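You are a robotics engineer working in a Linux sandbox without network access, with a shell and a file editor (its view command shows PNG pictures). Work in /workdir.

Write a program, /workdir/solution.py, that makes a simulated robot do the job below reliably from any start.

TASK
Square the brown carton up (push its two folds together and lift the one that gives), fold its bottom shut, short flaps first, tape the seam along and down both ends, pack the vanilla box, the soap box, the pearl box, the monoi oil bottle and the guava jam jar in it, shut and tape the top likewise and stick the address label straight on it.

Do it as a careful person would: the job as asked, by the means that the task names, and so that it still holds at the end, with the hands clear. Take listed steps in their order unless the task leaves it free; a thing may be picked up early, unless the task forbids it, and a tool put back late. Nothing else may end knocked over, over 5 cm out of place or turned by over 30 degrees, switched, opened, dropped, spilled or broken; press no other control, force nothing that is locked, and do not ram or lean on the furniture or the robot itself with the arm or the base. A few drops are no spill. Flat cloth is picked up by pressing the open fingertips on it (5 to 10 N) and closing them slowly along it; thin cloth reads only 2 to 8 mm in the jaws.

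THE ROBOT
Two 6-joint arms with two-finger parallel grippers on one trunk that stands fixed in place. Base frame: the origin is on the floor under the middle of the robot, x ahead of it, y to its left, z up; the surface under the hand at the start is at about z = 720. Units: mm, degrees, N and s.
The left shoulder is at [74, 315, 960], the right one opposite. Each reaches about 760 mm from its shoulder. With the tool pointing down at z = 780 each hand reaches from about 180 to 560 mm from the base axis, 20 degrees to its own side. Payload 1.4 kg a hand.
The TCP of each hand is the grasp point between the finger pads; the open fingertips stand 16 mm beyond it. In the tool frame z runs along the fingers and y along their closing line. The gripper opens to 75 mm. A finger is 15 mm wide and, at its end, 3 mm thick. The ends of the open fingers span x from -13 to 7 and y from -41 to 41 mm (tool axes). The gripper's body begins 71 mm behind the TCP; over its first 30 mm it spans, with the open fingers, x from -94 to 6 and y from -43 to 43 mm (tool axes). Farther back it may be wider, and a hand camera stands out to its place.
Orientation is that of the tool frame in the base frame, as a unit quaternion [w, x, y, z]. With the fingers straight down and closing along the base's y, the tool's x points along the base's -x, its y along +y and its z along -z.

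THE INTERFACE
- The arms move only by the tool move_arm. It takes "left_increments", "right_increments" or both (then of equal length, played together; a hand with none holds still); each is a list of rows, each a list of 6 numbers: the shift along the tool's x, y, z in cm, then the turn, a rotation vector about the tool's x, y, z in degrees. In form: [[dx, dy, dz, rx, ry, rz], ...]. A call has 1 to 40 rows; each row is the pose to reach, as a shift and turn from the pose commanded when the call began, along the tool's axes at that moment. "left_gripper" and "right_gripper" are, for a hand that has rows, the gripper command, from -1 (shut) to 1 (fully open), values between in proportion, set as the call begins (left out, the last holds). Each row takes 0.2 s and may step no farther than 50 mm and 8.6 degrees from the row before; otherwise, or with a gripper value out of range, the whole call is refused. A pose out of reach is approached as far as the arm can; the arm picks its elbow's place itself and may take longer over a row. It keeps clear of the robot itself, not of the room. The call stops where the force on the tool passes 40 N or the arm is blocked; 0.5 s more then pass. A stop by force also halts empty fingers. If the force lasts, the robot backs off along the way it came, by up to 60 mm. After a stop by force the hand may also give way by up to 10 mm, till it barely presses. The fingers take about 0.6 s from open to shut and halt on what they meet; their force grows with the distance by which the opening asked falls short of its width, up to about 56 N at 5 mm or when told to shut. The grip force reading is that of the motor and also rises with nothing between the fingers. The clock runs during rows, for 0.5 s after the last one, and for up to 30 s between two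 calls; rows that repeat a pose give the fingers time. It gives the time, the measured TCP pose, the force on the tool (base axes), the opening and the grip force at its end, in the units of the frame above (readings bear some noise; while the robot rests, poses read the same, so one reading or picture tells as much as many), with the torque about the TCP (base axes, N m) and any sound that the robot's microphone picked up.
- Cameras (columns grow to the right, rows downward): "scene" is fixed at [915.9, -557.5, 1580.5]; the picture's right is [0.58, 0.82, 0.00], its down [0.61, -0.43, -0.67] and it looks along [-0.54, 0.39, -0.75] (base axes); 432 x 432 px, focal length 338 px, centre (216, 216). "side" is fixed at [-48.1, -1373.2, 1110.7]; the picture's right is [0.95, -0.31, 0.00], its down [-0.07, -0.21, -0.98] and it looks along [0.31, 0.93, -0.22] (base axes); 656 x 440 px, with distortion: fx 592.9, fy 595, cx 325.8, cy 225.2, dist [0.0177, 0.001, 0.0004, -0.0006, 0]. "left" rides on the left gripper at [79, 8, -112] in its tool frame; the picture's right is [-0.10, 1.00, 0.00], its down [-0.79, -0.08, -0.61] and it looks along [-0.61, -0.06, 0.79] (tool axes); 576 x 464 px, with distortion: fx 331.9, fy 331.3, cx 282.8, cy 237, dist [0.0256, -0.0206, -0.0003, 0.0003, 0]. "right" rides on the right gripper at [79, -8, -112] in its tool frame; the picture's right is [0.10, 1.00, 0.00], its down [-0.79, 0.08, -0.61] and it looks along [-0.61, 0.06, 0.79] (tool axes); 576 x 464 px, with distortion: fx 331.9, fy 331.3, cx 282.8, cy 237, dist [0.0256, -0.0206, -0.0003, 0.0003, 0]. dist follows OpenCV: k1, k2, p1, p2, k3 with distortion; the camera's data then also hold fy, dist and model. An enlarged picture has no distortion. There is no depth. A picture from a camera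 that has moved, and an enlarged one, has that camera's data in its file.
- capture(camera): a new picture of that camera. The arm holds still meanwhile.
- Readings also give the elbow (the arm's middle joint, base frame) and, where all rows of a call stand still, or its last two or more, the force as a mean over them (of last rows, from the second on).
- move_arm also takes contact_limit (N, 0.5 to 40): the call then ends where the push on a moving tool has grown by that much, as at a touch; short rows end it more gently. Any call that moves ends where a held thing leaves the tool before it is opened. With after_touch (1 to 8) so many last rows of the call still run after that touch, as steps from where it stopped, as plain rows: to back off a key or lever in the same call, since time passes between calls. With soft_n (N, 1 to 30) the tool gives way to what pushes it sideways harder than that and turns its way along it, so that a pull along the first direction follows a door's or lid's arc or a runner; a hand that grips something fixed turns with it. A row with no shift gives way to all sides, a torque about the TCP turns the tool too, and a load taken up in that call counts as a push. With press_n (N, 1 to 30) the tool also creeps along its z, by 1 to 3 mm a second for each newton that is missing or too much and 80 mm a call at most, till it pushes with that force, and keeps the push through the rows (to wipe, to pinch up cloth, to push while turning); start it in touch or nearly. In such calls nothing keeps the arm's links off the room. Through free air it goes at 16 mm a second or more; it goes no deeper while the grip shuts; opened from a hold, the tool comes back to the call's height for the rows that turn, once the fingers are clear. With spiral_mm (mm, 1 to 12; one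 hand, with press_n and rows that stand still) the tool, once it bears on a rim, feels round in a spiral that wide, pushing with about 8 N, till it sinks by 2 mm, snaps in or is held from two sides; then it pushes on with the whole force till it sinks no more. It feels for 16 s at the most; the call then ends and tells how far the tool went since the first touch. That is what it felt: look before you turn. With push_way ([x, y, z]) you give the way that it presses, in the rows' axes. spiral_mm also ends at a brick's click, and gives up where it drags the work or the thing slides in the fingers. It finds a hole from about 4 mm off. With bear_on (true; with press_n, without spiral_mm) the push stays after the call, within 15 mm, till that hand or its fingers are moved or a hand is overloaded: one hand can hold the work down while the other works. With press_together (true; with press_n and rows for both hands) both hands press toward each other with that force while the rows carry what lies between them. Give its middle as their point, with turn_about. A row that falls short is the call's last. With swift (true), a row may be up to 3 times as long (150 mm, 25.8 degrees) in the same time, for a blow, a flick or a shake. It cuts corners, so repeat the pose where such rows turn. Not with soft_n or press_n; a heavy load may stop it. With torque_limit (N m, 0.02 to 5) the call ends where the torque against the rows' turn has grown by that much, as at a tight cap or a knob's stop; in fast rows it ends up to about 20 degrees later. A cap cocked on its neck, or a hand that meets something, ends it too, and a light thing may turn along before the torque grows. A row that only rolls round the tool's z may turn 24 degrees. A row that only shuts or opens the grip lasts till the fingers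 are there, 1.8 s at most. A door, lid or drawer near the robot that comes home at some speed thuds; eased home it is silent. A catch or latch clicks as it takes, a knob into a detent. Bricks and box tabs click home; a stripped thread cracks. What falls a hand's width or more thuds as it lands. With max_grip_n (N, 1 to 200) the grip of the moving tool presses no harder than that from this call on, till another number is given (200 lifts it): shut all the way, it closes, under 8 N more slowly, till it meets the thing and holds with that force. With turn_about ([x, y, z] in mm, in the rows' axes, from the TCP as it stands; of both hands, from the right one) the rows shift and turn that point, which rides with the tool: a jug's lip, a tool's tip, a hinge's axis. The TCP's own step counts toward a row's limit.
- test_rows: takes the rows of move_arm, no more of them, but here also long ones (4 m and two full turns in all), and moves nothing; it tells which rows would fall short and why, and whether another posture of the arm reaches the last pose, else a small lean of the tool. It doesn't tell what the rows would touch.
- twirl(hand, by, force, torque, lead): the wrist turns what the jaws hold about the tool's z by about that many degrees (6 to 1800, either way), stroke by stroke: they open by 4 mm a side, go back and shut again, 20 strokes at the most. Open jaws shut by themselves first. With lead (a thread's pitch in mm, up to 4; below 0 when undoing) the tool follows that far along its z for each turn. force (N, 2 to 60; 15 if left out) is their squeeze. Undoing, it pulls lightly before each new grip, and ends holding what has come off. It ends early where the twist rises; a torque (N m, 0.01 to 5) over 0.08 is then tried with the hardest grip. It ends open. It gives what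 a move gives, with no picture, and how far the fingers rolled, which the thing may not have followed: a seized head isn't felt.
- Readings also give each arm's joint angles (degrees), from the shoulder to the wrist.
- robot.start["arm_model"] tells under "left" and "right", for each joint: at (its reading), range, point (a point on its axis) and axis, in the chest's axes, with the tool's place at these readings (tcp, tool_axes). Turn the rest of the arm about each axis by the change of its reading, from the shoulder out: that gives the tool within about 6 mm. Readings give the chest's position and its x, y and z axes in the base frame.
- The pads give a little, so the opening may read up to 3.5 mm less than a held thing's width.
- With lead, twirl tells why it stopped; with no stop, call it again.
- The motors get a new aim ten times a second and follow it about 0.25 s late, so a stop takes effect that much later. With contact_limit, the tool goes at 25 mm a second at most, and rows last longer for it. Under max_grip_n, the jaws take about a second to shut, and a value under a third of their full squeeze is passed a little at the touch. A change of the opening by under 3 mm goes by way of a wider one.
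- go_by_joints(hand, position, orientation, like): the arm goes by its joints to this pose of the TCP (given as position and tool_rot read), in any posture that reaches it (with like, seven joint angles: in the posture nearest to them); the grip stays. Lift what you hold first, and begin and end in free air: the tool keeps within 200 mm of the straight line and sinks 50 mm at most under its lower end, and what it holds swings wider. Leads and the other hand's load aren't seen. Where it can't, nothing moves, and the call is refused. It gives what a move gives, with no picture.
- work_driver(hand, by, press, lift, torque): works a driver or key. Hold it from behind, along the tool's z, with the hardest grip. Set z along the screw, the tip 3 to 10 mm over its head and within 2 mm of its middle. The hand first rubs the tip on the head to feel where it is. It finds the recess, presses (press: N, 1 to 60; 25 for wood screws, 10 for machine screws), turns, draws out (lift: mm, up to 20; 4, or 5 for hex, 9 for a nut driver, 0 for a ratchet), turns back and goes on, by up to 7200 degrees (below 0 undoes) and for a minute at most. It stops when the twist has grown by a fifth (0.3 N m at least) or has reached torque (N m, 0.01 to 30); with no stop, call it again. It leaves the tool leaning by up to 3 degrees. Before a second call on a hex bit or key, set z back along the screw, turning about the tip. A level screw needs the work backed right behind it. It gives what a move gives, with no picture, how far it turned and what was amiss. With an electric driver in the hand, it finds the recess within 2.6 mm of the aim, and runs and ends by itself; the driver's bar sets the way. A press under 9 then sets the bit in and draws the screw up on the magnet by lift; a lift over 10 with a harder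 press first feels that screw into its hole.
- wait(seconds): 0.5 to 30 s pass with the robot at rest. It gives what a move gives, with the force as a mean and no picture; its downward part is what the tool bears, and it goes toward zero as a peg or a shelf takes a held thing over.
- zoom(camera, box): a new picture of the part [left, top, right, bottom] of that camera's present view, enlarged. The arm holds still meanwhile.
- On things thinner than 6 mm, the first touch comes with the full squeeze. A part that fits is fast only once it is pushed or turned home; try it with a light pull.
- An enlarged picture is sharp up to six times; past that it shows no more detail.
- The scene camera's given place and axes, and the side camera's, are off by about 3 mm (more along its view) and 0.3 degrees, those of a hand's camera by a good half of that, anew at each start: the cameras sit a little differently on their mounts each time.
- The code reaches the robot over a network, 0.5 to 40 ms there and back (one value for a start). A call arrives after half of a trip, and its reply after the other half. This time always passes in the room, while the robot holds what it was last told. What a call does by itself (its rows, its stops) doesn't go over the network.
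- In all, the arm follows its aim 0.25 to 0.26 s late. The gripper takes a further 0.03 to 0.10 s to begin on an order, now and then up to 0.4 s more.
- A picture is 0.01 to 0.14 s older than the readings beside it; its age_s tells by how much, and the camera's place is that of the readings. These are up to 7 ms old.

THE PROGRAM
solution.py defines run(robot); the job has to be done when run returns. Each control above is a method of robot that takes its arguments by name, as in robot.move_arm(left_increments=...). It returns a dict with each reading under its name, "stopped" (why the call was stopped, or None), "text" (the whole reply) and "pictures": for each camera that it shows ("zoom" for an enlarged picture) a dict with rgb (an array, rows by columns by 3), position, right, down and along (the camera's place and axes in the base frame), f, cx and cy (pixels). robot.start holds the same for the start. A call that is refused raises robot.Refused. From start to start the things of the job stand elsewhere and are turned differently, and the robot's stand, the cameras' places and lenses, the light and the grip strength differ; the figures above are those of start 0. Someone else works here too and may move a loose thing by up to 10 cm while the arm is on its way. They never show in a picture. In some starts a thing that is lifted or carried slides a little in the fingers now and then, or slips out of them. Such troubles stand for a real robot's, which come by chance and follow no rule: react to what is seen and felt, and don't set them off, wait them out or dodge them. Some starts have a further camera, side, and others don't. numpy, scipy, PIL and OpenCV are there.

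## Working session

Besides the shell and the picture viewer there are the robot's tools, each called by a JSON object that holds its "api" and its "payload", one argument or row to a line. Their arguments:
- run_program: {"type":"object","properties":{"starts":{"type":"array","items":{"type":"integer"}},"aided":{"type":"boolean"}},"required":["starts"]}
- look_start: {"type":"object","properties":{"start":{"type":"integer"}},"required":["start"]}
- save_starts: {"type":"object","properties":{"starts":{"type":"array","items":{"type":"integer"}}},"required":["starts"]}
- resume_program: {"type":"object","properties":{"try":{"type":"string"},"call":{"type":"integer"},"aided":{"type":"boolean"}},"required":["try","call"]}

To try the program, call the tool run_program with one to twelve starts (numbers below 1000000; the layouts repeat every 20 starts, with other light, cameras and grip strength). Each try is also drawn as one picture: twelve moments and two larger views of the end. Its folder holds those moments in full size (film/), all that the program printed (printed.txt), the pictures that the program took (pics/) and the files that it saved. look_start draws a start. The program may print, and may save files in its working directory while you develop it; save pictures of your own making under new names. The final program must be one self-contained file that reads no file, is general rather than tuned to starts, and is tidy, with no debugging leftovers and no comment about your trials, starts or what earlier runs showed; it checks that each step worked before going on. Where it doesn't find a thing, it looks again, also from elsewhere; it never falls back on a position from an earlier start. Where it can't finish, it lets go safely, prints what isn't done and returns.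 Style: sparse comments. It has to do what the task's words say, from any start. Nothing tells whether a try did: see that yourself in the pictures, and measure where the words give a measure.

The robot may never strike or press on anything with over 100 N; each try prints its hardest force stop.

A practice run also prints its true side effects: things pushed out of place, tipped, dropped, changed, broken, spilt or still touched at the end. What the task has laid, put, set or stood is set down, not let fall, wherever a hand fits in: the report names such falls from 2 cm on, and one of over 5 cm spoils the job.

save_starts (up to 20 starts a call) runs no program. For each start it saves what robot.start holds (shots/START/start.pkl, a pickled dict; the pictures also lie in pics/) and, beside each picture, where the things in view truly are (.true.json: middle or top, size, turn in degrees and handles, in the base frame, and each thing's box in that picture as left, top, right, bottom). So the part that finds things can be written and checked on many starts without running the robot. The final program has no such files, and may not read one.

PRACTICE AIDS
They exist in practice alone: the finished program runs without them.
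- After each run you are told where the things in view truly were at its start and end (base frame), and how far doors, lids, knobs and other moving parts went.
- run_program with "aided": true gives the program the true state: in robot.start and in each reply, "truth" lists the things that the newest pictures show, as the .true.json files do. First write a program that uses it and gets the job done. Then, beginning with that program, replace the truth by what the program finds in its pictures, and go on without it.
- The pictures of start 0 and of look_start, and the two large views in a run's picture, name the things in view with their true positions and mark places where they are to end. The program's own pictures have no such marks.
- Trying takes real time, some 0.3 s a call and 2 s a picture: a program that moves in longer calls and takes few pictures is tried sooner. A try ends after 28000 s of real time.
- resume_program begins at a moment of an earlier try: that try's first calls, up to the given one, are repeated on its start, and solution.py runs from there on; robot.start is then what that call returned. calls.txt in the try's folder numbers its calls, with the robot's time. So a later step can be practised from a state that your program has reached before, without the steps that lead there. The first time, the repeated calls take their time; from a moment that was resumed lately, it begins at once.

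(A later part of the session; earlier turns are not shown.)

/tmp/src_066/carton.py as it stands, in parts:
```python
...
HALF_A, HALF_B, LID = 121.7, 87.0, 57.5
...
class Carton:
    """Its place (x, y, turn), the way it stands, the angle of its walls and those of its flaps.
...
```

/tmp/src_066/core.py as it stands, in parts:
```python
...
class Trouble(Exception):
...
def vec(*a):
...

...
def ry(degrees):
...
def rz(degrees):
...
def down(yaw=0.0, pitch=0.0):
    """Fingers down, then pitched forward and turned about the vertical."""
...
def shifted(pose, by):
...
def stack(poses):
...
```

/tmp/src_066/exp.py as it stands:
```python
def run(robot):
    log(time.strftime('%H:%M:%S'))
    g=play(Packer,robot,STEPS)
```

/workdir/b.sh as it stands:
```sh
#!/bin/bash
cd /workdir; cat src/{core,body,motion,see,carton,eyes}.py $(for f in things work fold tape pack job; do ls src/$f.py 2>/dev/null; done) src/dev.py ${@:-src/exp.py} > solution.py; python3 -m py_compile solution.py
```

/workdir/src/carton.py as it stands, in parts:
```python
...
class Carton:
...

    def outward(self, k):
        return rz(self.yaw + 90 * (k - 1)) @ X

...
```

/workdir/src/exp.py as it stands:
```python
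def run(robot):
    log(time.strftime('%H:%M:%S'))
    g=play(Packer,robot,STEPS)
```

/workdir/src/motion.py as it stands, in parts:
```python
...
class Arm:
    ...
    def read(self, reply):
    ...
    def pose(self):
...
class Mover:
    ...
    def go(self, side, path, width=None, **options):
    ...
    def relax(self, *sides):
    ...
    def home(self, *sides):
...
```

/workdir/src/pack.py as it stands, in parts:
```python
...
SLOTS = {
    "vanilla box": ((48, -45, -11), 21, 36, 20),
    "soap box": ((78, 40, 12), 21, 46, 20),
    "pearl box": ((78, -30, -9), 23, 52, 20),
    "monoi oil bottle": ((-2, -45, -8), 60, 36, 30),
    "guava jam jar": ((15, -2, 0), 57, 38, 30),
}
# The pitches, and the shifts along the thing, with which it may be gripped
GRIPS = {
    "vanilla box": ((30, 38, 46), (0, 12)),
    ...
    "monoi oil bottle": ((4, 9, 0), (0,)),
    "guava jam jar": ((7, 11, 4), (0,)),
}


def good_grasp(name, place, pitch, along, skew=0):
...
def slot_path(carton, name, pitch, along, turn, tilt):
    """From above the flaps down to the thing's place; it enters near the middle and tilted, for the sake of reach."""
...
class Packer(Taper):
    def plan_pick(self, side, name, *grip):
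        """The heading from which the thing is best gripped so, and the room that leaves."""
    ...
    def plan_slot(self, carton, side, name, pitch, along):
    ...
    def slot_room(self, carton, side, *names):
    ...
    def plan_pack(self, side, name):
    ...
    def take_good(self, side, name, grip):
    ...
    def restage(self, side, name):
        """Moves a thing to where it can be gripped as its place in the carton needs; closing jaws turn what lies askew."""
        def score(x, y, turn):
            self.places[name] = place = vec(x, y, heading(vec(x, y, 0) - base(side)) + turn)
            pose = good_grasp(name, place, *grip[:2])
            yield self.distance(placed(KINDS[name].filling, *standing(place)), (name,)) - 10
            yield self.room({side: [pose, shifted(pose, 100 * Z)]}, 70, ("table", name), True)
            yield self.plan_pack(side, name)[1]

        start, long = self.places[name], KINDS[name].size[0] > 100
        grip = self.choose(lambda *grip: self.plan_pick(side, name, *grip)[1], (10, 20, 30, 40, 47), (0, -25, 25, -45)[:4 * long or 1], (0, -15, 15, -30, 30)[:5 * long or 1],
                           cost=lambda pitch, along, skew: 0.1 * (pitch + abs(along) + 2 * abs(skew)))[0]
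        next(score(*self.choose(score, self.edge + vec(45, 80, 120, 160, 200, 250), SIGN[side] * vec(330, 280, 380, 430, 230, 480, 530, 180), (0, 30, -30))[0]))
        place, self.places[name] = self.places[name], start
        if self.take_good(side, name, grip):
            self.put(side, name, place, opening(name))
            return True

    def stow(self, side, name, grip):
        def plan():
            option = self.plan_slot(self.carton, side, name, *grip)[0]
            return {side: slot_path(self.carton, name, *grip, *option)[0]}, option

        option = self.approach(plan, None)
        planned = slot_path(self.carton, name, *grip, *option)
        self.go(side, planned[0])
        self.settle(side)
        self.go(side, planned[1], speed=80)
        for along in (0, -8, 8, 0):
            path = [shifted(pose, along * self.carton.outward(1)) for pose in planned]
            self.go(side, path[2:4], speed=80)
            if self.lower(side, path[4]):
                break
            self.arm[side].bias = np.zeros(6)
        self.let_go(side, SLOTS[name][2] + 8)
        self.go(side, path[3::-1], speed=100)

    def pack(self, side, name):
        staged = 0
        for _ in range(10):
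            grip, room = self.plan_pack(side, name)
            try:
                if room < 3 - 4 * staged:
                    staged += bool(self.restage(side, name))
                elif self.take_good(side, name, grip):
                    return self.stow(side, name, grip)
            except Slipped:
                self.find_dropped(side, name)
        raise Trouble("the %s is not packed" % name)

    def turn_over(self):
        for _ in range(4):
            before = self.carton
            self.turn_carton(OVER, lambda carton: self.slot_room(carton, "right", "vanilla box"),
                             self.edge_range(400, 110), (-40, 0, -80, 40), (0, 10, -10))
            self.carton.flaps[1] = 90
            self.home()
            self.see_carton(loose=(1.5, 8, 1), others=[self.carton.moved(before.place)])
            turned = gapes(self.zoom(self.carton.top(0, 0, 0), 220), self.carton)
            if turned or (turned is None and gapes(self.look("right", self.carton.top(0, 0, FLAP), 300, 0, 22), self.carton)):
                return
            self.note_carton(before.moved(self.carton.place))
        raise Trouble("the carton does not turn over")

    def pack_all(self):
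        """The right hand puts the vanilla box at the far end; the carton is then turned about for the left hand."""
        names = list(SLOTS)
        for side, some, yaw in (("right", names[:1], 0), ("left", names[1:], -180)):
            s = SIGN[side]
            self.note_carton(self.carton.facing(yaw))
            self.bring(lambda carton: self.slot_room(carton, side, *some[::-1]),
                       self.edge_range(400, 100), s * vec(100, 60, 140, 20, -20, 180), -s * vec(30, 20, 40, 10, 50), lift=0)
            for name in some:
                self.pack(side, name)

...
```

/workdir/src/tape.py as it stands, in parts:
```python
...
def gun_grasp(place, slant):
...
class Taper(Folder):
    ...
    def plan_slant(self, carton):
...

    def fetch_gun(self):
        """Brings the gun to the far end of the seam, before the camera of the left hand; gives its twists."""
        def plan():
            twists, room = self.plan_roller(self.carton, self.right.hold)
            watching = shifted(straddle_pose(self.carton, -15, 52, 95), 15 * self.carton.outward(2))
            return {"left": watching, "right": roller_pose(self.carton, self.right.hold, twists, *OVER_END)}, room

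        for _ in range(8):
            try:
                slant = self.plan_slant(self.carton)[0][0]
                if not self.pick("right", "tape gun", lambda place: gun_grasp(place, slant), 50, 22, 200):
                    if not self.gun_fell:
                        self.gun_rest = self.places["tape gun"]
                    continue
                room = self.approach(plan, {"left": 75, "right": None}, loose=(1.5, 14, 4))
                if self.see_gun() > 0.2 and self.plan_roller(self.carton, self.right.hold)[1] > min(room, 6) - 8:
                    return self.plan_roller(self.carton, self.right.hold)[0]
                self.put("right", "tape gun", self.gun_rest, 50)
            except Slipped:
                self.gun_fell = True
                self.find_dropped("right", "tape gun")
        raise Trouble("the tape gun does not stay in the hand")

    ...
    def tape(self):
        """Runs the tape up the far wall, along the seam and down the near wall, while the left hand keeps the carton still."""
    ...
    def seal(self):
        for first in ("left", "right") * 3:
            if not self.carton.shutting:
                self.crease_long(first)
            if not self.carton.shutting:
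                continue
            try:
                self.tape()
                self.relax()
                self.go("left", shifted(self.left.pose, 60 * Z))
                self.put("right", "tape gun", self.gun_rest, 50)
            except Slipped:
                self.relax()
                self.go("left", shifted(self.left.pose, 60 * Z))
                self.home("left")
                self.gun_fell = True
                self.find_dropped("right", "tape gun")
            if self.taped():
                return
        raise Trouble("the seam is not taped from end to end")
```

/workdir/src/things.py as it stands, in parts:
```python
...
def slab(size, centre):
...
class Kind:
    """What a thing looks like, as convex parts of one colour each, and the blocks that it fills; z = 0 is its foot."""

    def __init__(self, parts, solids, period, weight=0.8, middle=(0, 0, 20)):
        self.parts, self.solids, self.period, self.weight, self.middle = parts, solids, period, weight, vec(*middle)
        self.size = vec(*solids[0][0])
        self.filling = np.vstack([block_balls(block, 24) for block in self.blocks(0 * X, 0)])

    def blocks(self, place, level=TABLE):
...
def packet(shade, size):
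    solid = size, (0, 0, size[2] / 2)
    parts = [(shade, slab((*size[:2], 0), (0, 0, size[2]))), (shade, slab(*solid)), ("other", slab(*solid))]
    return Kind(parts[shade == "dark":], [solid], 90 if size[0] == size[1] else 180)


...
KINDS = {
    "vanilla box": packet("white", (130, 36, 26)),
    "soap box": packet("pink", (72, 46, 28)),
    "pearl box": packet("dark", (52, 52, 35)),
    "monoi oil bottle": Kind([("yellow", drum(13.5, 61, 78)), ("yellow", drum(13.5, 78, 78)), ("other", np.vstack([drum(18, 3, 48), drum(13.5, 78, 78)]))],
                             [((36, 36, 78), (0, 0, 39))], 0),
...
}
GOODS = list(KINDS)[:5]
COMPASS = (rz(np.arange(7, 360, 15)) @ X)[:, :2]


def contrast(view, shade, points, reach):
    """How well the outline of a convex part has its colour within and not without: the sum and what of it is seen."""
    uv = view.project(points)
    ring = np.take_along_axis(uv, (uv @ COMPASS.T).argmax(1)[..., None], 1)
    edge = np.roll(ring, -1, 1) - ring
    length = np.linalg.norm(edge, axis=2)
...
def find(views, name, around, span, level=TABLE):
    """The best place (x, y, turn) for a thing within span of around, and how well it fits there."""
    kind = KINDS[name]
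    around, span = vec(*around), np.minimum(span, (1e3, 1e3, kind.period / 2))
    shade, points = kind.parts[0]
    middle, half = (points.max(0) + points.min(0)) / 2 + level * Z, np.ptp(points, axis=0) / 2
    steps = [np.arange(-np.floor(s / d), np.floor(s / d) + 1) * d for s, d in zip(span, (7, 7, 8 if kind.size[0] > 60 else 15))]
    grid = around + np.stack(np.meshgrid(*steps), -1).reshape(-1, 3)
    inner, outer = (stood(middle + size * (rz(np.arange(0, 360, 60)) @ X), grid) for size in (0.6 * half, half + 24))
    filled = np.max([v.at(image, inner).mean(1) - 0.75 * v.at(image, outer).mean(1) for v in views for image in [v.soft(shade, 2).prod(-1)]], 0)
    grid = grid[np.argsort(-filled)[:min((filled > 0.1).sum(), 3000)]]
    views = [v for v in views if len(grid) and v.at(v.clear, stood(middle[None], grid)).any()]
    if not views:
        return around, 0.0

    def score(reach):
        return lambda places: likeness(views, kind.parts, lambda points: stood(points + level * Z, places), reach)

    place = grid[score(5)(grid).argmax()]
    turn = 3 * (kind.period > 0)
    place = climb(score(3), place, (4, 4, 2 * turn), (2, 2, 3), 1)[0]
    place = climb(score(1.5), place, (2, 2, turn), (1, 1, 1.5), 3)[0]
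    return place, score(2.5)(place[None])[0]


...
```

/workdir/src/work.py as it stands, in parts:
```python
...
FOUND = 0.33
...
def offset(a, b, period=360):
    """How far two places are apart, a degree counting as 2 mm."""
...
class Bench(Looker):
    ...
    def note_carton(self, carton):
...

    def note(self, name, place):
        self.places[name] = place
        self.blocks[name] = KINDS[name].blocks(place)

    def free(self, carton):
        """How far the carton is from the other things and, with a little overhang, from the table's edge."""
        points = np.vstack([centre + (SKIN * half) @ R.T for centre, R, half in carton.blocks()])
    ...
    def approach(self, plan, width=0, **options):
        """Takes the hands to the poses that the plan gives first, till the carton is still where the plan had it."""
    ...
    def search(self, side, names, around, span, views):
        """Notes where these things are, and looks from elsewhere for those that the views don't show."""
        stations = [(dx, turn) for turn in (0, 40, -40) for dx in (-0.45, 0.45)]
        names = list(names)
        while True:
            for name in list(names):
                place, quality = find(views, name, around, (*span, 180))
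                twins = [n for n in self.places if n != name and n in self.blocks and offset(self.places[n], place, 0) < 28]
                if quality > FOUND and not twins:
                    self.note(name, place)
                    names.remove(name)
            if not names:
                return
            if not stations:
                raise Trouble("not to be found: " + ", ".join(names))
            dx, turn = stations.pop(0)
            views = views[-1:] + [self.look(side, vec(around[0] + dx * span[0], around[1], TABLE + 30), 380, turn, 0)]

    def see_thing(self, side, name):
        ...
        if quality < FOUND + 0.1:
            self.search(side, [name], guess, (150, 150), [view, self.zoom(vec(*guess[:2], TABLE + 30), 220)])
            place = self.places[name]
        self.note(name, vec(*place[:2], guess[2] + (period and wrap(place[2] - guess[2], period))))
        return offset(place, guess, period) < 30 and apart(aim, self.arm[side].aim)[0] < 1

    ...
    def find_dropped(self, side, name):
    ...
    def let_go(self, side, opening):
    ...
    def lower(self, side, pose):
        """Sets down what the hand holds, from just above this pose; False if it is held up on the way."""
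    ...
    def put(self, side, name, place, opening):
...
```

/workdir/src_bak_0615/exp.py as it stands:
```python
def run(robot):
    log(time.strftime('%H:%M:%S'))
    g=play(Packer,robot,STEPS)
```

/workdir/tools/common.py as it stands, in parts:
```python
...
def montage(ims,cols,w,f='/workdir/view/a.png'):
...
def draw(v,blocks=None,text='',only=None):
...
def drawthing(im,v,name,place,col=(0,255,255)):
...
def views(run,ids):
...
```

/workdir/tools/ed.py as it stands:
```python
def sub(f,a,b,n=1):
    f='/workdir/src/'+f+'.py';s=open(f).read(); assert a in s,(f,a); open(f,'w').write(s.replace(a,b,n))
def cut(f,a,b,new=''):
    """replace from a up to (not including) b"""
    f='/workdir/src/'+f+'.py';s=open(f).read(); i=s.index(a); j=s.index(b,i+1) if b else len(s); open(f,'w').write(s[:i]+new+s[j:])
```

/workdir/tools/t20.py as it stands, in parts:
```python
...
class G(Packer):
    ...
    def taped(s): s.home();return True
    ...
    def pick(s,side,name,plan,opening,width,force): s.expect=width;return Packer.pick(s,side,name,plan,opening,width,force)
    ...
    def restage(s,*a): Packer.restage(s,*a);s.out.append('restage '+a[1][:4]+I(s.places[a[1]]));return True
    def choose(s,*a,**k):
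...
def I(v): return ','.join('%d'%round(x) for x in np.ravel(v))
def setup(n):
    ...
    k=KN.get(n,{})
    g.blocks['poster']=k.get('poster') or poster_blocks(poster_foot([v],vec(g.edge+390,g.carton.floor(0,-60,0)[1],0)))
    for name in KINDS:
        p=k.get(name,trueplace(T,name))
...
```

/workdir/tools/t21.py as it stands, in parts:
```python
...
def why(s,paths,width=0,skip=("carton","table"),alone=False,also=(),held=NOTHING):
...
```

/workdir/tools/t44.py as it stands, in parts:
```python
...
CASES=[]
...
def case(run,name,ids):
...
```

```bash
cd /workdir; cat > /tmp/e.py <<'E'
exec(open('tools/ed.py').read())
sub('things','''    parts = [(shade, slab((*size[:2], 0), (0, 0, size[2]))), (shade, slab(*solid)), ("other", slab(*solid))]
    return Kind(parts[shade == "dark":], [solid], 90 if size[0] == size[1] else 180)
''','''    coloured = slab(*solid) if shade == "dark" else slab((*size[:2], 0), (0, 0, size[2]))
    return Kind([(shade, coloured), ("other", slab(*solid))], [solid], 90 if size[0] == size[1] else 180)


def toppled(kind):
    width, _, length = kind.size
    parts = [(shade, (points - length / 2 * Z) @ ry(90) + width / 2 * Z) for shade, points in kind.parts]
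    return Kind(parts, [((length, width, width), (0, 0, width / 2))], 180, ends=(0, 180))
''')
sub('things','''middle=(0, 0, 20)):
        self.parts, self.solids, self.period, self.weight, self.middle = parts, solids, period, weight, vec(*middle)
        self.size = vec(*solids[0][0])
''','''middle=(0, 0, 20), ends=(0,)):
        self.parts, self.solids, self.period, self.weight, self.middle = parts, solids, period, weight, vec(*middle)
        self.size, self.ends = vec(*solids[0][0]), ends
''')
sub('things','''GOODS = list(KINDS)[:5]
COMPASS = (rz(np.arange(7, 360, 15)) @ X)[:, :2]
''','''GOODS = list(KINDS)[:5]
KINDS.update({"toppled " + name: toppled(KINDS[name]) for name in GOODS[3:]})
COMPASS = (rz(np.arange(7, 360, 15)) @ X)[:, :2]


def forms(name):
    """The names of a thing as it stands and as it may lie."""
    return [form for form in KINDS if form.split()[-2:] == name.split()[-2:]]
''')
sub('things','''    grid = around + np.stack(np.meshgrid(*steps), -1).reshape(-1, 3)
''','''    grid = np.vstack([around + end * Z + np.stack(np.meshgrid(*steps), -1).reshape(-1, 3) for end in kind.ends])
''')
sub('work','''    def note(self, name, place):
        self.places[name] = place
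''','''    def note(self, name, place):
        for form in forms(name):
            self.places.pop(form, None)
            self.blocks.pop(form, None)
        self.places[name] = place
''')
sub('work','''                place, quality = find(views, name, around, (*span, 180))
                twins = [n for n in self.places if n != name and n in self.blocks and offset(self.places[n], place, 0) < 28]
                if quality > FOUND and not twins:
                    self.note(name, place)
''','''                finds = {form: find(views, form, around, (*span, 180)) for form in (forms(name) if name in self.places else [name])}
                form = max(finds, key=lambda form: finds[form][1])
                place, quality = finds[form]
                twins = [n for n in self.places if n != name and n in self.blocks and offset(self.places[n], place, 0) < 28]
                if quality > FOUND and not twins:
                    self.note(form, place)
''')
sub('work','''            place = self.places[name]
        self.note(name, vec(''','''            if name not in self.places:
                return False
            place = self.places[name]
        self.note(name, vec(''')
sub('carton','''    def outward(self, k):''','''    def covers(self, point):
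        return (abs((point - self.centre) @ rz(self.yaw))[:2] < (HALF_A, HALF_B)).all()

    def outward(self, k):''')
cut('tape','''    def fetch_gun(self):''','''        """Brings the gun''','''    def take_gun(self):
        slant = self.plan_slant(self.carton)[0][0]
        taken = self.pick("right", "tape gun", lambda place: gun_grasp(place, slant), 50, 22, 200)
        if not (taken or self.gun_fell):
            self.gun_rest = self.places["tape gun"]
        return taken

    def find_fallen_gun(self):
        self.gun_fell = True
        self.home("left")
        self.find_dropped("right", "tape gun")

    def return_gun(self):
        for _ in range(8):
            try:
                if self.right.load or self.take_gun():
                    return self.put("right", "tape gun", self.gun_rest, 50)
            except Slipped:
                self.find_fallen_gun()
        raise Trouble("the tape gun is not put back")

    def fetch_gun(self):
''')
cut('tape','''                slant = self.plan_slant(self.carton)[0][0]
                if not self.pick(''','''                room = self.approach(plan, {"left": 75''','''                if not self.take_gun():
                    continue
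''')
sub('tape','''            except Slipped:
                self.gun_fell = True
                self.find_dropped("right", "tape gun")
        raise Trouble("the tape gun does not stay''','''            except Slipped:
                self.find_fallen_gun()
        raise Trouble("the tape gun does not stay''')
cut('tape','''            try:
                self.tape()
''','''            if self.taped():''','''            fell = False
            try:
                self.tape()
            except Slipped:
                fell = True
            self.relax()
            self.go("left", shifted(self.left.pose, 60 * Z))
            if fell:
                self.find_fallen_gun()
            self.return_gun()
''')
sub('pack','''    "guava jam jar": ((15, -2, 0), 57, 38, 30),
''','''    "guava jam jar": ((15, -2, 0), 57, 38, 30),
    "toppled monoi oil bottle": ((-2, -45, -11), 20, 36, 30),
    "toppled guava jam jar": ((21, -4, 0), 24, 46, 30),
''')
sub('pack','''    "guava jam jar": ((7, 11, 4), (0,)),
''','''    "guava jam jar": ((7, 11, 4), (0,)),
    "toppled monoi oil bottle": ((4, 9, 0), (0,)),
    "toppled guava jam jar": ((4, 0, 8), (0,)),
''')
sub('pack','''        start, long = self.places[name], KINDS[name].size[0] > 100
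        grip = self.choose(lambda *grip: self.plan_pick(side, name, *grip)[1], (10, 20, 30, 40, 47), (0, -25, 25, -45)[:4 * long or 1], (0, -15, 15, -30, 30)[:5 * long or 1],
                           cost=''','''        start, (length, width, _) = self.places[name], KINDS[name].size
        alongs, skews = (length * vec(0, -0.2, 0.2, -0.33, -0.42), (0, -15, 15, -30, 30)) if length > 1.5 * width else ((0,), (0,))
        grip = self.choose(lambda *grip: self.plan_pick(side, name, *grip)[1], (10, 20, 30, 40, 47, 52), alongs, skews,
                           cost=''')
cut('pack','''        self.go(side, planned[1], speed=80)
        for along in''','''    def turn_over(self):''','''        self.go(side, planned[1], speed=80)
        self.set_in(side, name, planned)

    def set_in(self, side, name, planned):
        for along in (0, -8, 8, 0):
            path = [shifted(pose, along * self.carton.outward(1)) for pose in planned]
            self.go(side, path[2:4], speed=80)
            if self.lower(side, path[4]):
                break
            self.arm[side].bias = np.zeros(6)
        self.leave(side, name, path)

    def leave(self, side, name, path):
        self.let_go(side, SLOTS[name][2] + 8)
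        self.go(side, path[3::-1], speed=100)

    def reseat(self, side, name, grip):
        """A thing that has fallen into the carton is felt for at its place, taken up and set down."""
        arm, (_, _, width, force) = self.arm[side], SLOTS[name]
        path = slot_path(self.carton, name, *grip, *self.plan_slot(self.carton, side, name, *grip)[0])
        borne = arm.load, arm.held
        self.let_go(side, width + 16)
        self.go(side, [pose for pose in path[:4] if pose[0][2] < arm.pose[0][2]] + path[4:], speed=50)
        if abs(self.grip(side, 0, force) - width + 1.5) > 5:
            return self.leave(side, name, path)
        arm.load, arm.held = borne
        self.go(side, path[3], speed=60)
        self.set_in(side, name, path)

    def pack(self, side, name):
        staged, inside, grip = 0, False, None
        for _ in range(14):
            try:
                if inside:
                    return self.reseat(side, name, grip)
                name = next(form for form in forms(name) if form in self.places)
                grip, room = self.plan_pack(side, name)
                if room < 3 - 4 * staged:
                    staged += bool(self.restage(side, name))
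                elif self.take_good(side, name, grip):
                    return self.stow(side, name, grip)
            except Slipped:
                inside = self.carton.covers(self.arm[side].pose[0])
                if not inside:
                    self.find_dropped(side, name)
        raise Trouble("the %s is not packed" % name)

''')
sub('pack','''        names = list(SLOTS)
        for side, some, yaw in (("right", names[:1], 0), ("left", names[1:], -180)):''','''        for side, some, yaw in (("right", GOODS[:1], 0), ("left", GOODS[1:], -180)):''')
E
python3 /tmp/e.py; sed -i 's/    for name in KINDS:/    for name in list(KINDS)[:7]:/' tools/t20.py; ./b.sh
cat > tools/t47.py <<'E'
exec(open('tools/t44.py').read().split("if __name__")[0])
for name in GOODS[3:]:
    out=[]
    for run,n,ids,q0 in CASES:
        if n!=name: continue
        c=case(run,n,ids)
        V=views(run,ids);t=V[-1].T[name];g=vec(*t['centre'][:2],0)
        if t['centre'][2]>800: continue
        r=[find(V,f,g,(100,100,180)) for f in forms(name)]
        out.append('%s:%d%s %.2f/%.2f'%(run[-2:],ids[0],'*' if t.get('tilt',0)>20 else '',r[0][1],r[1][1])+(' e%d %s y%s'%(np.hypot(*(r[1][0]-g)[:2]),r[1][0],t.get('yaw')) if t.get('tilt',0)>20 else ''))
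    print(name,'; '.join(out))
E
OMP_NUM_THREADS=1 python3 tools/t47.py & OMP_NUM_THREADS=1 python3 tools/t44.py 'vanilla box'; wait
```

```text
vanilla box 56 err med 5.3 p90 21.3 q p10 0.33 med 0.60 1.08s 24:66 e10/0 q0.55 27:68 e10/1 q0.50 31:59 e13/0 q0.64 41:71 e7/0 q0.43 43:24 e8/0 q0.52 43:23 e7/0 q0.70 44:25 e1/1 q0.36 44:62 e16/1 q0.33 51:25 e7/0 q0.66 51:59 e9/0 q0.65 63:66 e111/0 q0.41 63:66 e3/0 q0.36 63:68 e100/4 q0.26 63:68 e0/0 q0.24 63:69 e25/0 q0.34 63:70 e159/0 q0.34 63:71 e169/0 q0.31 63:72 e142/0 q0.27 63:73 e13/0 q0.30 63:74 e2/0 q0.33 71:58 e14/0 q0.66
monoi oil bottle 21:21 0.51/0.32; 21:79 0.67/0.35; 23:21 0.42/0.25; 24:21 0.63/0.39; 27:21 0.64/0.30; 29:21 0.55/0.33; 29:85 0.67/0.35; 31:21 0.66/0.26; 31:95 0.66/0.33; 41:21 0.59/0.27; 41:86 0.67/0.36; 43:21 0.63/0.25; 44:21 0.57/0.26; 44:85 0.68/0.36; 47:21 0.66/0.35; 51:21 0.61/0.27; 51:96 0.68/0.34; 63:21 0.61/0.37; 66:21 0.63/0.35; 66:99 0.69/0.34; 71:21 0.61/0.34; 71:79 0.66/0.34; 75:21 0.49/0.30; 75:79 0.66/0.35
guava jam jar 21:21 0.50/0.23; 21:82 0.63/0.29; 23:21 0.41/0.27; 24:21 0.57/0.36; 27:21 0.47/0.27; 29:21 0.40/0.28; 29:88 0.44/0.28; 31:21 0.43/0.22; 31:98 0.46/0.25; 41:21 0.51/0.21; 41:89 0.62/0.30; 43:21 0.45/0.31; 44:21 0.53/0.28; 44:88 0.61/0.30; 47:21 0.43/0.32; 51:21 0.40/0.24; 51:99 0.46/0.26; 63:21 0.47/0.21; 66:21 0.49/0.34; 66:102 0.63/0.31; 71:21 0.45/0.23; 71:82 0.45/0.27; 71:83 0.45/0.25; 71:85 0.44/0.26; 71:86* 0.17/0.39 e1 [337.4 358.9 246. ] y149.0; 71:87* 0.20/0.45 e1 [336.5 358.9 248.5] y149.0; 71:88* 0.12/0.43 e0 [337.7 358.7 246.9] y149.0; 71:89* 0.14/0.38 e0 [337.2 358.3 245.6] y149.0; 71:90* 0.21/0.40 e3 [335.4 355.3 247. ] y149.0; 71:91* 0.17/0.40 e0 [337.  358.8 245.5] y149.0; 71:92* 0.13/0.46 e1 [336.1 359.7 240.2] y149.0; 75:21 0.43/0.23; 75:82 0.46/0.29
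```

```bash
cd /workdir; cat > /tmp/v.py <<'E'
exec(open('tools/t44.py').read().split("if __name__")[0])
ims=[]
for ids in ([86,87],[90,91]):
    V=views('076_start71',ids);p,q=find(V,'toppled guava jam jar',(337,358,0),(100,100,180))
    for v in V:
        im=draw(v,None,'%d %.2f'%(v.id,q));drawthing(im,v,'toppled guava jam jar',p);ims.append(im)
for run,n,ids,q0 in CASES:
    if n=='vanilla box' and run.endswith('63') and ids[0] in (66,70):
        V,t=case(run,n,ids);p,q=find(V,n,t-[60,-40,0],(150,150,180))
        for v in V:
            im=draw(v,None,'%d %.2f'%(v.id,q));drawthing(im,v,n,t,(0,0,255));drawthing(im,v,n,p);ims.append(im)
montage(ims,4,400)
E
OMP_NUM_THREADS=1 python3 /tmp/v.py
```

```text
(no output)
```

View /workdir/view/a.png

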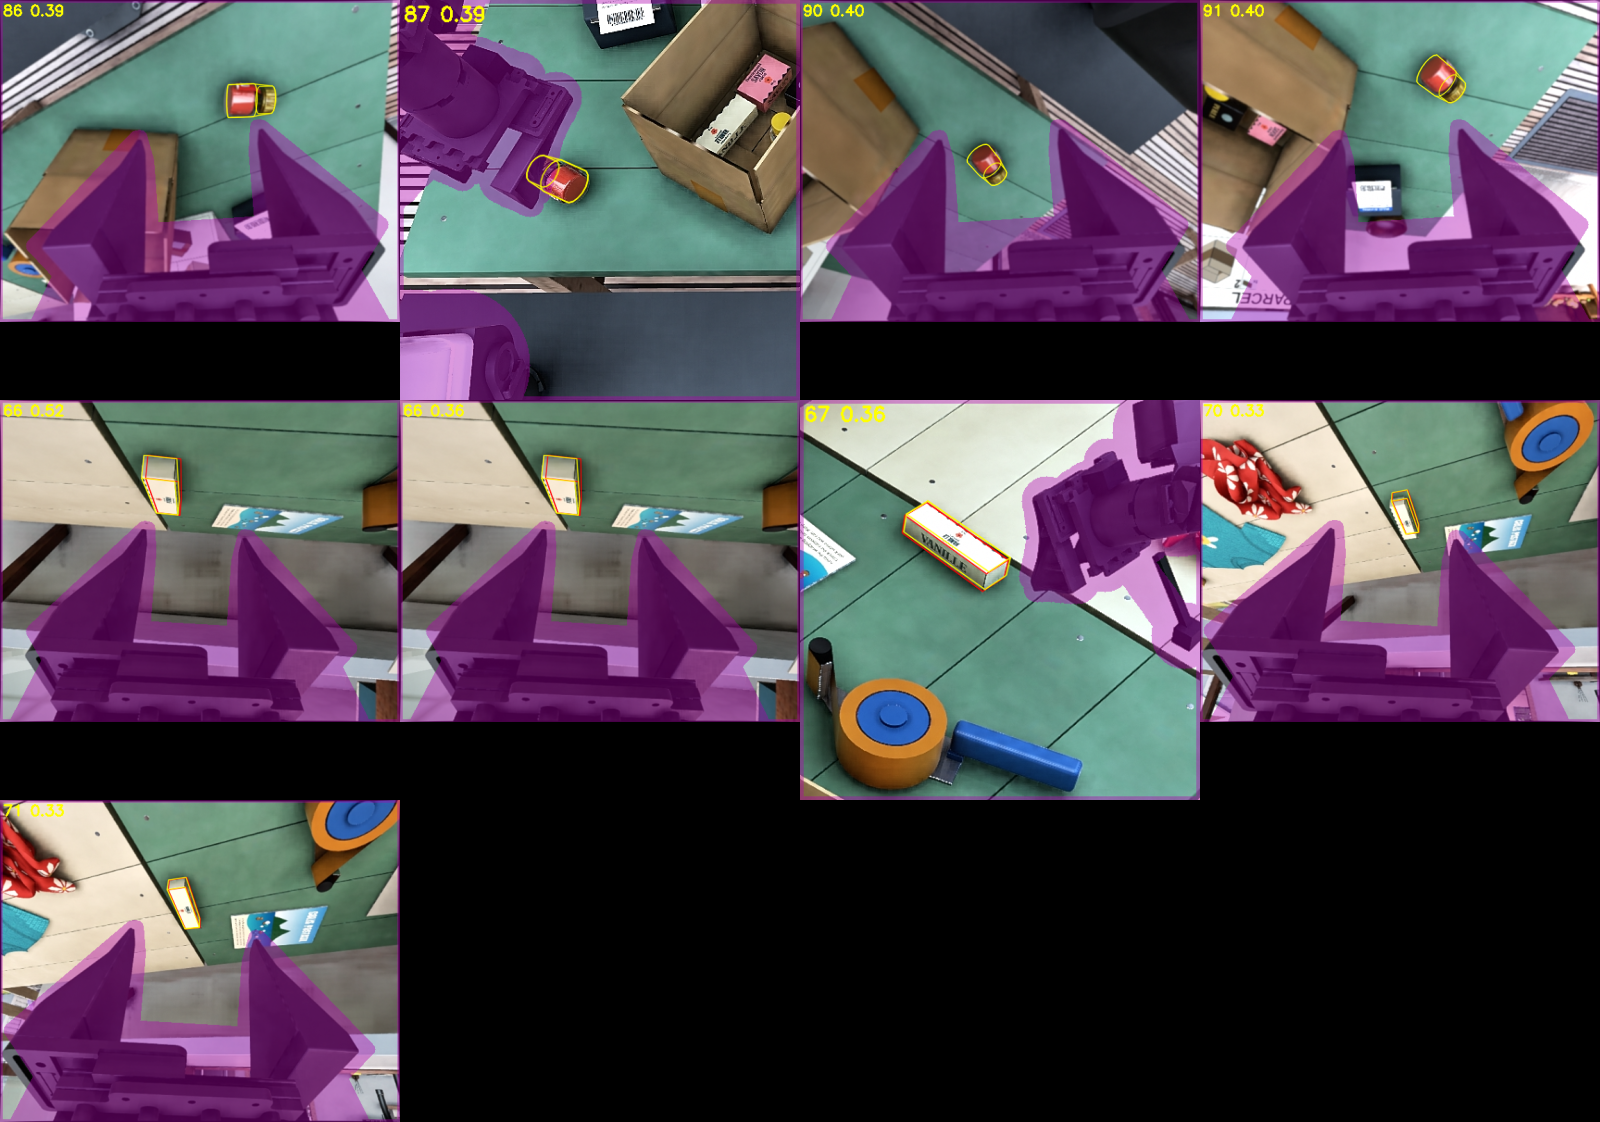

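```bash
cd /workdir; cat tools/t21.py; cat > tools/t48.py <<'E'
exec(open('tools/t20.py').read().split("if __name__")[0])
V=False
for n in eval(sys.argv[1]):
  for yaw in (0,45,90,135):
    g=setup(n);c=Carton((g.edge+170,-20,0),'upright',90.);c.flaps[1]=90;g.note_carton(c)
    for name in GOODS[3:]: g.note('toppled '+name,g.places[name]*[1,1,0]+yaw*Z)
    g.out=[];t=time.time()
    try: g.pack_all()
    except Trouble as e: print('TROUBLE',e)
    print(n,yaw,I(g.carton.place),'cpu%d'%(time.time()-t),*g.out,flush=True)
E
(OMP_NUM_THREADS=1 python3 tools/t48.py '[11]' > /tmp/a.txt 2>&1 & OMP_NUM_THREADS=1 python3 tools/t48.py '[3]' > /tmp/b.txt 2>&1; wait); cat /tmp/a.txt /tmp/b.txt
```

```text
import sys;sys.argv=sys.argv[:1];__name__='x';exec(open('tools/t20.py').read())
g=setup(0)
def show(side,path):
    for p in path:
        q,sp=g.arm[side].joints(*p);print(side[0],I(p[0]),'q',I(q),'spare %.0f'%sp,'m %.0f'%g.arm[side].margin(*p))
def part(i,nh=0):
    for n,k in(('upper',6),('fore',7),('wrist',4),('motor',2),('palm',len(PALM)-1),('cam',1),('finger',2*len(FINGER))):
        if i<k:return n+str(i)
        i-=k
    return 'held'
def why(s,paths,width=0,skip=("carton","table"),alone=False,also=(),held=NOTHING):
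    out=[]
    for side,path in paths.items():
        P=stack(path);m=s.arm[side].margin(*P);k=m.argmin();q,sp=s.arm[side].joints(*path[k]);out.append((2.5*m[k],'reach %s#%d q%s sp%d'%(side[0],k,I(q),sp)))
        B=s.arm[side].balls(P,each(width,side),held if side==list(paths)[-1] else NOTHING)
        named=[(n,b) for n,bs in s.blocks.items() if n not in skip for b in bs]+[('also%d'%i,b) for i,b in enumerate(also)]
        for n,b in named:
            d=block_gap(B[:,6:,None,:],[b]);k,i=np.unravel_index(d.argmin(),d.shape);out.append((d.min(),'%s %s#%d %s'%(n,side[0],k,part(i+6))))
        d=B[:,6:19+len(PALM),2]-B[:,6:19+len(PALM),3]-TABLE;out.append((d.min(),'table'))
    return ' | '.join('%d %s'%o for o in sorted(out)[:3])
def restore(run,k):
    import types
    sys.modules['sol']=M=types.ModuleType('sol')
    for n in ('Arm','Carton','View'):setattr(M,n,globals()[n])
    st,now,T=load('/workdir/runs/%s/ck%02d.pkz'%(run,k));h=setup(int(run.split('start')[1])%20);h.__dict__.update(st);h.T=T
    for s,a in h.arm.items():h.robot.pose[s]=a.told
    return h
11 0 394,100,-30 cpu30 drag389,40,-105:54 step_toward(1,0,0):4 drag394,100,-30:81 pack(34,-6):-18 restage(10,0,0):-4 pick(-14):-4 restage soap294,430,59 pack(9,0):1 restage(374,330,0):1 restage topp374,330,5 slot(0,0):1 pack(8,0):-7 restage(10,0,0):-2 restage(259,330,30):-7 pick(0):-2 BODY pick l 0 BODY pick l -6 BODY put l -6 BODY lower l -10 restage topp259,330,39 restage(10,0,0):-7 pick(38):-7 BODY pick l -3 BODY pick l -11 BODY put l -6 BODY lower l -11 restage topp259,330,39 BODY pick l -3 BODY pick l -11 BODY put l -6 BODY lower l -11 restage topp259,330,39 pick(38):-4 BODY pick l 1 BODY pick l -8 slot(0,0):-7
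11 45 394,100,-30 cpu28 drag389,40,-105:54 step_toward(1,0,0):4 drag394,100,-30:81 pack(34,-6):-18 restage(10,0,0):-4 pick(-14):-4 restage soap294,430,59 pack(9,0):1 restage(259,430,30):1 restage topp259,430,63 slot(0,0):1 pack(8,0):-7 restage(259,330,30):-7 BODY put l -6 BODY lower l -11 restage topp259,330,39 restage(10,0,0):-7 pick(38):-7 BODY pick l -3 BODY pick l -11 BODY put l -6 BODY lower l -11 restage topp259,330,39 BODY pick l -3 BODY pick l -11 BODY put l -6 BODY lower l -11 restage topp259,330,39 pick(38):-4 BODY pick l 1 BODY pick l -8 slot(0,0):-7
11 90 394,100,-30 cpu28 drag389,40,-105:54 step_toward(1,0,0):4 drag394,100,-30:81 pack(34,-6):-18 restage(10,0,0):-4 pick(-14):-4 restage soap374,330,5 pack(9,0):1 restage(374,330,0):1 restage topp374,330,5 slot(0,0):1 pack(8,0):-7 restage(294,330,30):-7 BODY put l 1 BODY lower l -1 restage topp294,330,37 restage(259,330,30):-7 BODY put l -6 BODY lower l -11 restage topp259,330,39 restage(10,0,0):-7 pick(38):-7 BODY pick l -3 BODY pick l -11 BODY put l -6 BODY lower l -11 restage topp259,330,39 pick(38):-4 BODY pick l 1 BODY pick l -8 slot(0,0):-7
11 135 394,100,-30 cpu28 drag389,40,-105:54 step_toward(1,0,0):4 drag394,100,-30:81 pack(34,-6):-18 restage(10,0,0):-4 pick(-14):-4 restage soap294,430,59 pack(9,0):1 restage(374,330,0):1 restage topp374,330,5 slot(0,0):1 pack(8,0):-7 restage(294,330,30):-7 restage topp294,330,37 restage(259,330,30):-7 BODY put l -6 BODY lower l -11 restage topp259,330,39 restage(10,0,0):-7 pick(38):-7 BODY pick l -3 BODY pick l -11 BODY put l -6 BODY lower l -11 restage topp259,330,39 pick(38):-4 BODY pick l 1 BODY pick l -8 slot(0,0):-7
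3 0 472,40,-68 cpu14 pack(46,0):-53 restage vani415,-330,-5 slot(0,24):-6 drag515,20,-105:40 drag472,40,-68:42 pack(34,-6):3 pick(-10):3 slot(0,0):4 pack(9,0):1 restage(10,0,0):1 pick(0):1 restage topp415,280,-3 pack(8,0):0 restage(415,330,0):0 restage topp415,330,5 slot(0,24):0
3 45 490,60,-30 cpu21 pack(46,0):-53 restage vani415,-330,-5 slot(0,24):-6 drag515,20,-105:40 drag502,-10,-68:42 drag490,60,-30:70 pack(4,0):-35 restage(10,-25,30):-9 restage(415,280,0):1 pick(225):-9 REACH travel l -3 REACH pick l -2 REACH travel l 0 restage topp415,280,-3 pack(9,0):1 slot(0,12):1 pack(8,0):-7 restage(415,330,0):-7 restage topp415,330,5 restage topp415,330,5 restage topp415,330,5 slot(0,24):-7
3 90 490,60,-30 cpu19 pack(46,0):-53 restage vani415,-330,-5 slot(0,24):-6 drag515,20,-105:40 step_toward(1,0,0):4 drag490,60,-30:42 pack(0,0):-28 restage(415,280,0):1 restage topp415,280,-3 pack(9,0):1 slot(0,12):1 pack(8,0):-7 restage(415,330,0):-7 restage topp415,330,5 restage topp415,330,5 restage topp415,330,5 slot(0,24):-7
3 135 490,60,-30 cpu20 pack(46,0):-53 restage vani415,-330,-5 slot(0,24):-6 drag515,20,-105:40 drag490,60,-30:42 pack(34,-6):0 restage pear415,280,-3 pack(9,0):-8 restage(415,280,0):1 restage topp415,280,-3 pack(9,0):1 slot(0,12):1 pack(8,0):-7 restage(415,330,0):-7 restage topp415,330,5 restage topp415,330,5 restage topp415,330,5 slot(0,24):-7
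```

```bash
cd /workdir; cat > /tmp/v.py <<'E'
exec(open('tools/t21.py').read())
g=setup(11)
for place in ((394,100,-30),(490,60,-30)):
  c=Carton(place,'upright',90.);c.flaps[1]=90;g.note_carton(c)
  for name in ('guava jam jar','toppled guava jam jar','monoi oil bottle','toppled monoi oil bottle'):
    for pitch in (4,8,12,16,22,30):
        (turn,tilt),r=g.plan_slot(c,'left',name,pitch,0)
        print(place[0],name[:12],pitch,tilt,'%.0f'%r,why(g,{'left':slot_path(c,name,pitch,0,turn,tilt)},SLOTS[name][2]+8,also=c.blocks()[:8]) if name[0]=='t' else '')
E
OMP_NUM_THREADS=1 python3 /tmp/v.py
```

```text
394 guava jam ja 4 12 13 
394 guava jam ja 8 0 20 
394 guava jam ja 12 0 13 
394 guava jam ja 16 0 7 
394 guava jam ja 22 0 -3 
394 guava jam ja 30 0 -13 
394 toppled guav 4 0 -20 -28 also5 l#4 wrist3 | 5 also1 l#4 finger23 | 13 reach l#0 q31,40,54,83,90,1 sp29
394 toppled guav 8 0 -8 -15 also5 l#4 wrist3 | 9 also1 l#4 finger23 | 18 also7 l#3 cam0
394 toppled guav 12 0 6 -2 also5 l#4 wrist3 | 11 also7 l#3 cam0 | 14 also1 l#4 finger23
394 toppled guav 16 0 13 4 also7 l#3 cam0 | 8 also3 l#4 cam0 | 11 also5 l#4 wrist3
394 toppled guav 22 0 3 -4 also7 l#2 cam0 | -4 also3 l#4 cam0 | 27 also0 l#3 finger38
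394 toppled guav 30 0 -7 -14 also3 l#4 cam0 | -14 also7 l#2 cam0 | 27 also0 l#4 finger59
394 monoi oil bo 4 12 12 
394 monoi oil bo 8 0 4 
394 monoi oil bo 12 0 -4 
394 monoi oil bo 16 0 -10 
394 monoi oil bo 22 0 -10 
394 monoi oil bo 30 0 -1 
394 toppled mono 4 0 -2 -9 also5 l#4 wrist3 | 3 also7 l#3 cam0 | 6 also0 l#4 finger38
394 toppled mono 8 0 4 -4 also7 l#3 cam0 | 3 also5 l#4 wrist3 | 6 also0 l#4 finger38
394 toppled mono 12 0 -4 -11 also7 l#3 cam0 | 0 also3 l#4 cam0 | 6 also0 l#3 finger38
394 toppled mono 16 0 -10 -18 also7 l#3 cam0 | -8 also3 l#4 cam0 | 6 also0 l#3 finger38
394 toppled mono 22 0 -10 -17 also7 l#2 cam0 | -17 also3 l#4 cam0 | 5 also0 l#3 finger38
394 toppled mono 30 0 -1 -9 also3 l#4 palm30 | -9 also7 l#3 palm30 | 5 also0 l#3 finger38
490 guava jam ja 4 24 -0 
490 guava jam ja 8 24 21 
490 guava jam ja 12 24 13 
490 guava jam ja 16 12 7 
490 guava jam ja 22 0 -3 
490 guava jam ja 30 0 -13 
490 toppled guav 4 24 -17 -25 also5 l#4 wrist3 | -9 reach l#3 q30,84,14,78,90,0 sp-7 | 0 poster l#4 finger23
490 toppled guav 8 24 -8 -15 also5 l#4 wrist3 | 6 poster l#4 finger23 | 9 also1 l#4 finger23
490 toppled guav 12 12 6 -2 also5 l#4 wrist3 | 4 reach l#0 q29,54,29,73,90,-1 sp3 | 11 also7 l#3 cam0
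490 toppled guav 16 12 13 4 also7 l#3 cam0 | 8 also3 l#4 cam0 | 11 also5 l#4 wrist3
490 toppled guav 22 0 3 -4 also7 l#2 cam0 | -4 also3 l#4 cam0 | 10 reach l#0 q29,51,36,72,90,-1 sp8
490 toppled guav 30 0 -7 -14 also7 l#2 cam0 | -14 also3 l#4 cam0 | 27 also0 l#4 finger59
490 monoi oil bo 4 24 12 
490 monoi oil bo 8 24 4 
490 monoi oil bo 12 12 -4 
490 monoi oil bo 16 12 -10 
490 monoi oil bo 22 0 -10 
490 monoi oil bo 30 0 -1 
490 toppled mono 4 12 -2 -9 reach l#0 q29,62,14,88,90,-1 sp-7 | -9 also5 l#4 wrist3 | 3 also7 l#3 cam0
490 toppled mono 8 12 4 -4 also7 l#3 cam0 | 3 also5 l#4 wrist3 | 6 also0 l#4 finger38
490 toppled mono 12 12 -4 -11 also7 l#3 cam0 | 0 also3 l#4 cam0 | 6 also0 l#3 finger38
490 toppled mono 16 0 -10 -18 also7 l#3 cam0 | -8 also3 l#4 cam0 | 5 reach l#0 q29,53,31,81,90,-1 sp4
490 toppled mono 22 0 -10 -17 also3 l#4 cam0 | -17 also7 l#2 cam0 | 5 also0 l#3 finger38
490 toppled mono 30 0 -1 -9 also3 l#4 palm30 | -9 also7 l#2 palm30 | 5 also0 l#3 finger38
```

```bash
cd /workdir; cat > /tmp/e.py <<'E'
exec(open('tools/ed.py').read())
sub('pack','((-2, -45, -11), 20, 36, 30)','((6, -45, -11), 20, 36, 30)')
sub('pack','((21, -4, 0), 24, 46, 30)','((22, -3, -10), 24, 46, 30)')
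sub('pack','"toppled monoi oil bottle": ((4, 9, 0), (0,))','"toppled monoi oil bottle": ((10, 8), (0,))')
sub('pack','"toppled guava jam jar": ((4, 0, 8), (0,))','"toppled guava jam jar": ((15, 13, 18), (0,))')
sub('pack','''                if room < 3 - 4 * staged:''','''                if room < min(next(self.slot_room(self.carton, side, name)) - 2, 3) - 4 * staged:''')
E
python3 /tmp/e.py; sed -i 's/for yaw in (0,45,90,135)/for yaw in (45,135)/' tools/t48.py
(OMP_NUM_THREADS=1 python3 tools/t48.py '[11]' > /tmp/a.txt 2>&1 & OMP_NUM_THREADS=1 python3 tools/t48.py '[3]' > /tmp/b.txt 2>&1; wait); cat /tmp/a.txt /tmp/b.txt; (OMP_NUM_THREADS=1 python3 tools/t20.py '[13]' > /tmp/a.txt 2>&1 & OMP_NUM_THREADS=1 python3 tools/t20.py '[10]' > /tmp/b.txt 2>&1; wait); cat /tmp/a.txt /tmp/b.txt
```

```text
11 45 394,100,-30 cpu8 drag389,40,-105:54 step_toward(1,0,0):4 drag394,100,-30:81 pack(34,-6):-18 restage(10,0,0):-4 pick(-14):-4 restage soap294,430,59
11 135 394,100,-30 cpu9 drag389,40,-105:54 step_toward(1,0,0):4 drag394,100,-30:81 pack(34,-6):-18 restage(10,0,0):-4 pick(-14):-4 restage soap294,430,59
3 45 490,60,-30 cpu14 pack(46,0):-53 restage vani415,-330,-5 slot(0,24):-6 drag515,20,-105:40 drag502,-10,-68:42 drag490,60,-30:70 pack(8,0):-41 restage(10,-25,30):-9 pick(225):-9 REACH travel l -3 REACH pick l -2 REACH travel l 0 restage topp415,280,-3
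3 135 490,60,-30 cpu10 pack(46,0):-53 restage vani415,-330,-5 slot(0,24):-6 drag515,20,-105:40 drag490,60,-30:42 pack(34,-6):0 restage pear415,280,-3 pack(10,0):-8 restage topp415,280,-3
# 13 edge 262 489,162,-2
   to_taping 412,-80,10 cpu4 drag412,-80,10:50
   pack_all 402,100,-30 cpu7 drag397,50,-110:31 drag402,100,-30:68 pack(34,-6):0 restage soap307,380,48 pack(11,0):-78 restage guav307,330,37
   to_short 397,0,-90 cpu0 drag397,0,-90:106
   to_taping 432,-80,10 cpu14 drag414,-40,-40:70 drag423,-60,-15:84 drag398,-70,-2:99 drag432,-80,10:77
   to_label 432,40,-15 cpu0 label(0,90):4
   t847 calls 433 cpu 50
# 10 edge 319 505,35,0 ?tape526,-364,11 0.50
   to_taping 429,-110,5 cpu2 drag429,-110,5:50
   pack_all 439,60,-30 cpu8 pack(46,12):-49 BODY put r 1 restage vani364,-330,-6 drag434,10,-105:42 drag439,60,-30:73 pack(40,-14):-19 restage soap364,430,23
   to_short 414,0,-90 cpu0 drag414,0,-90:102
   to_taping 449,-140,5 cpu27 drag449,-140,5:38
   seal 450,-140,5 cpu4 beside(-90,46):4 CGAP roll 21
   to_label 429,40,-5 cpu0 label(-12,90):4
   t811 calls 407 cpu 57
```

```bash
cd /workdir; for d in runs/076_* runs/068_*; do echo $d $(head -1 $d/log.txt) $(grep '^== ck' $d/log.txt | tail -1); done; ./b.sh; cat tools/s.sh
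```

```text
runs/076_start62 05:30:01
runs/076_start63 05:29:59 == ck07 call 272 t506 cpu 3 05:45:29
runs/076_start66 05:30:07 == ck14 call 639 t1125 cpu 3 06:00:02
runs/076_start71 05:31:13 == ck07 call 249 t468 cpu 3 05:44:43
runs/076_start75 05:30:03 == ck14 call 590 t1093 cpu 4 05:58:53
runs/068_start35 03:43:38
runs/068_start41 03:41:47 == ck11 call 523 t916 cpu 33 04:24:28
runs/068_start43 03:41:46 == ck06 call 245 t470 cpu 9 04:03:48
runs/068_start44 03:43:38 == ck14 call 658 t1175 cpu 7 04:33:46
runs/068_start47 03:41:45 == ck06 call 249 t437 cpu 9 04:02:03
runs/068_start51 03:41:42 == ck11 call 487 t831 cpu 28 04:20:20
#!/bin/bash
# s.sh RUN: one line per start with the checkpoint times, stops and odd sightings
cd /workdir; for d in runs/$1*; do echo "${d#runs/}: $(grep '== ck' $d/log.txt | awk '{printf "%s:%s/%s ",substr($2,3),$4,substr($5,2)}') $(tail -2 $d/log.txt | grep -i 'error\|trouble' | cut -c1-90)"; grep -n '  ! ' $d/log.txt | grep -v "heard: *\(rip\|snap\)" | cut -c1-${2:-170} | head -${3:-4}; grep -n 'SAW.*off \(inf\|[0-9][0-9][0-9]\|[1-9][0-9]\)\b' $d/log.txt | cut -c1-130 | head -${3:-4}; done
```

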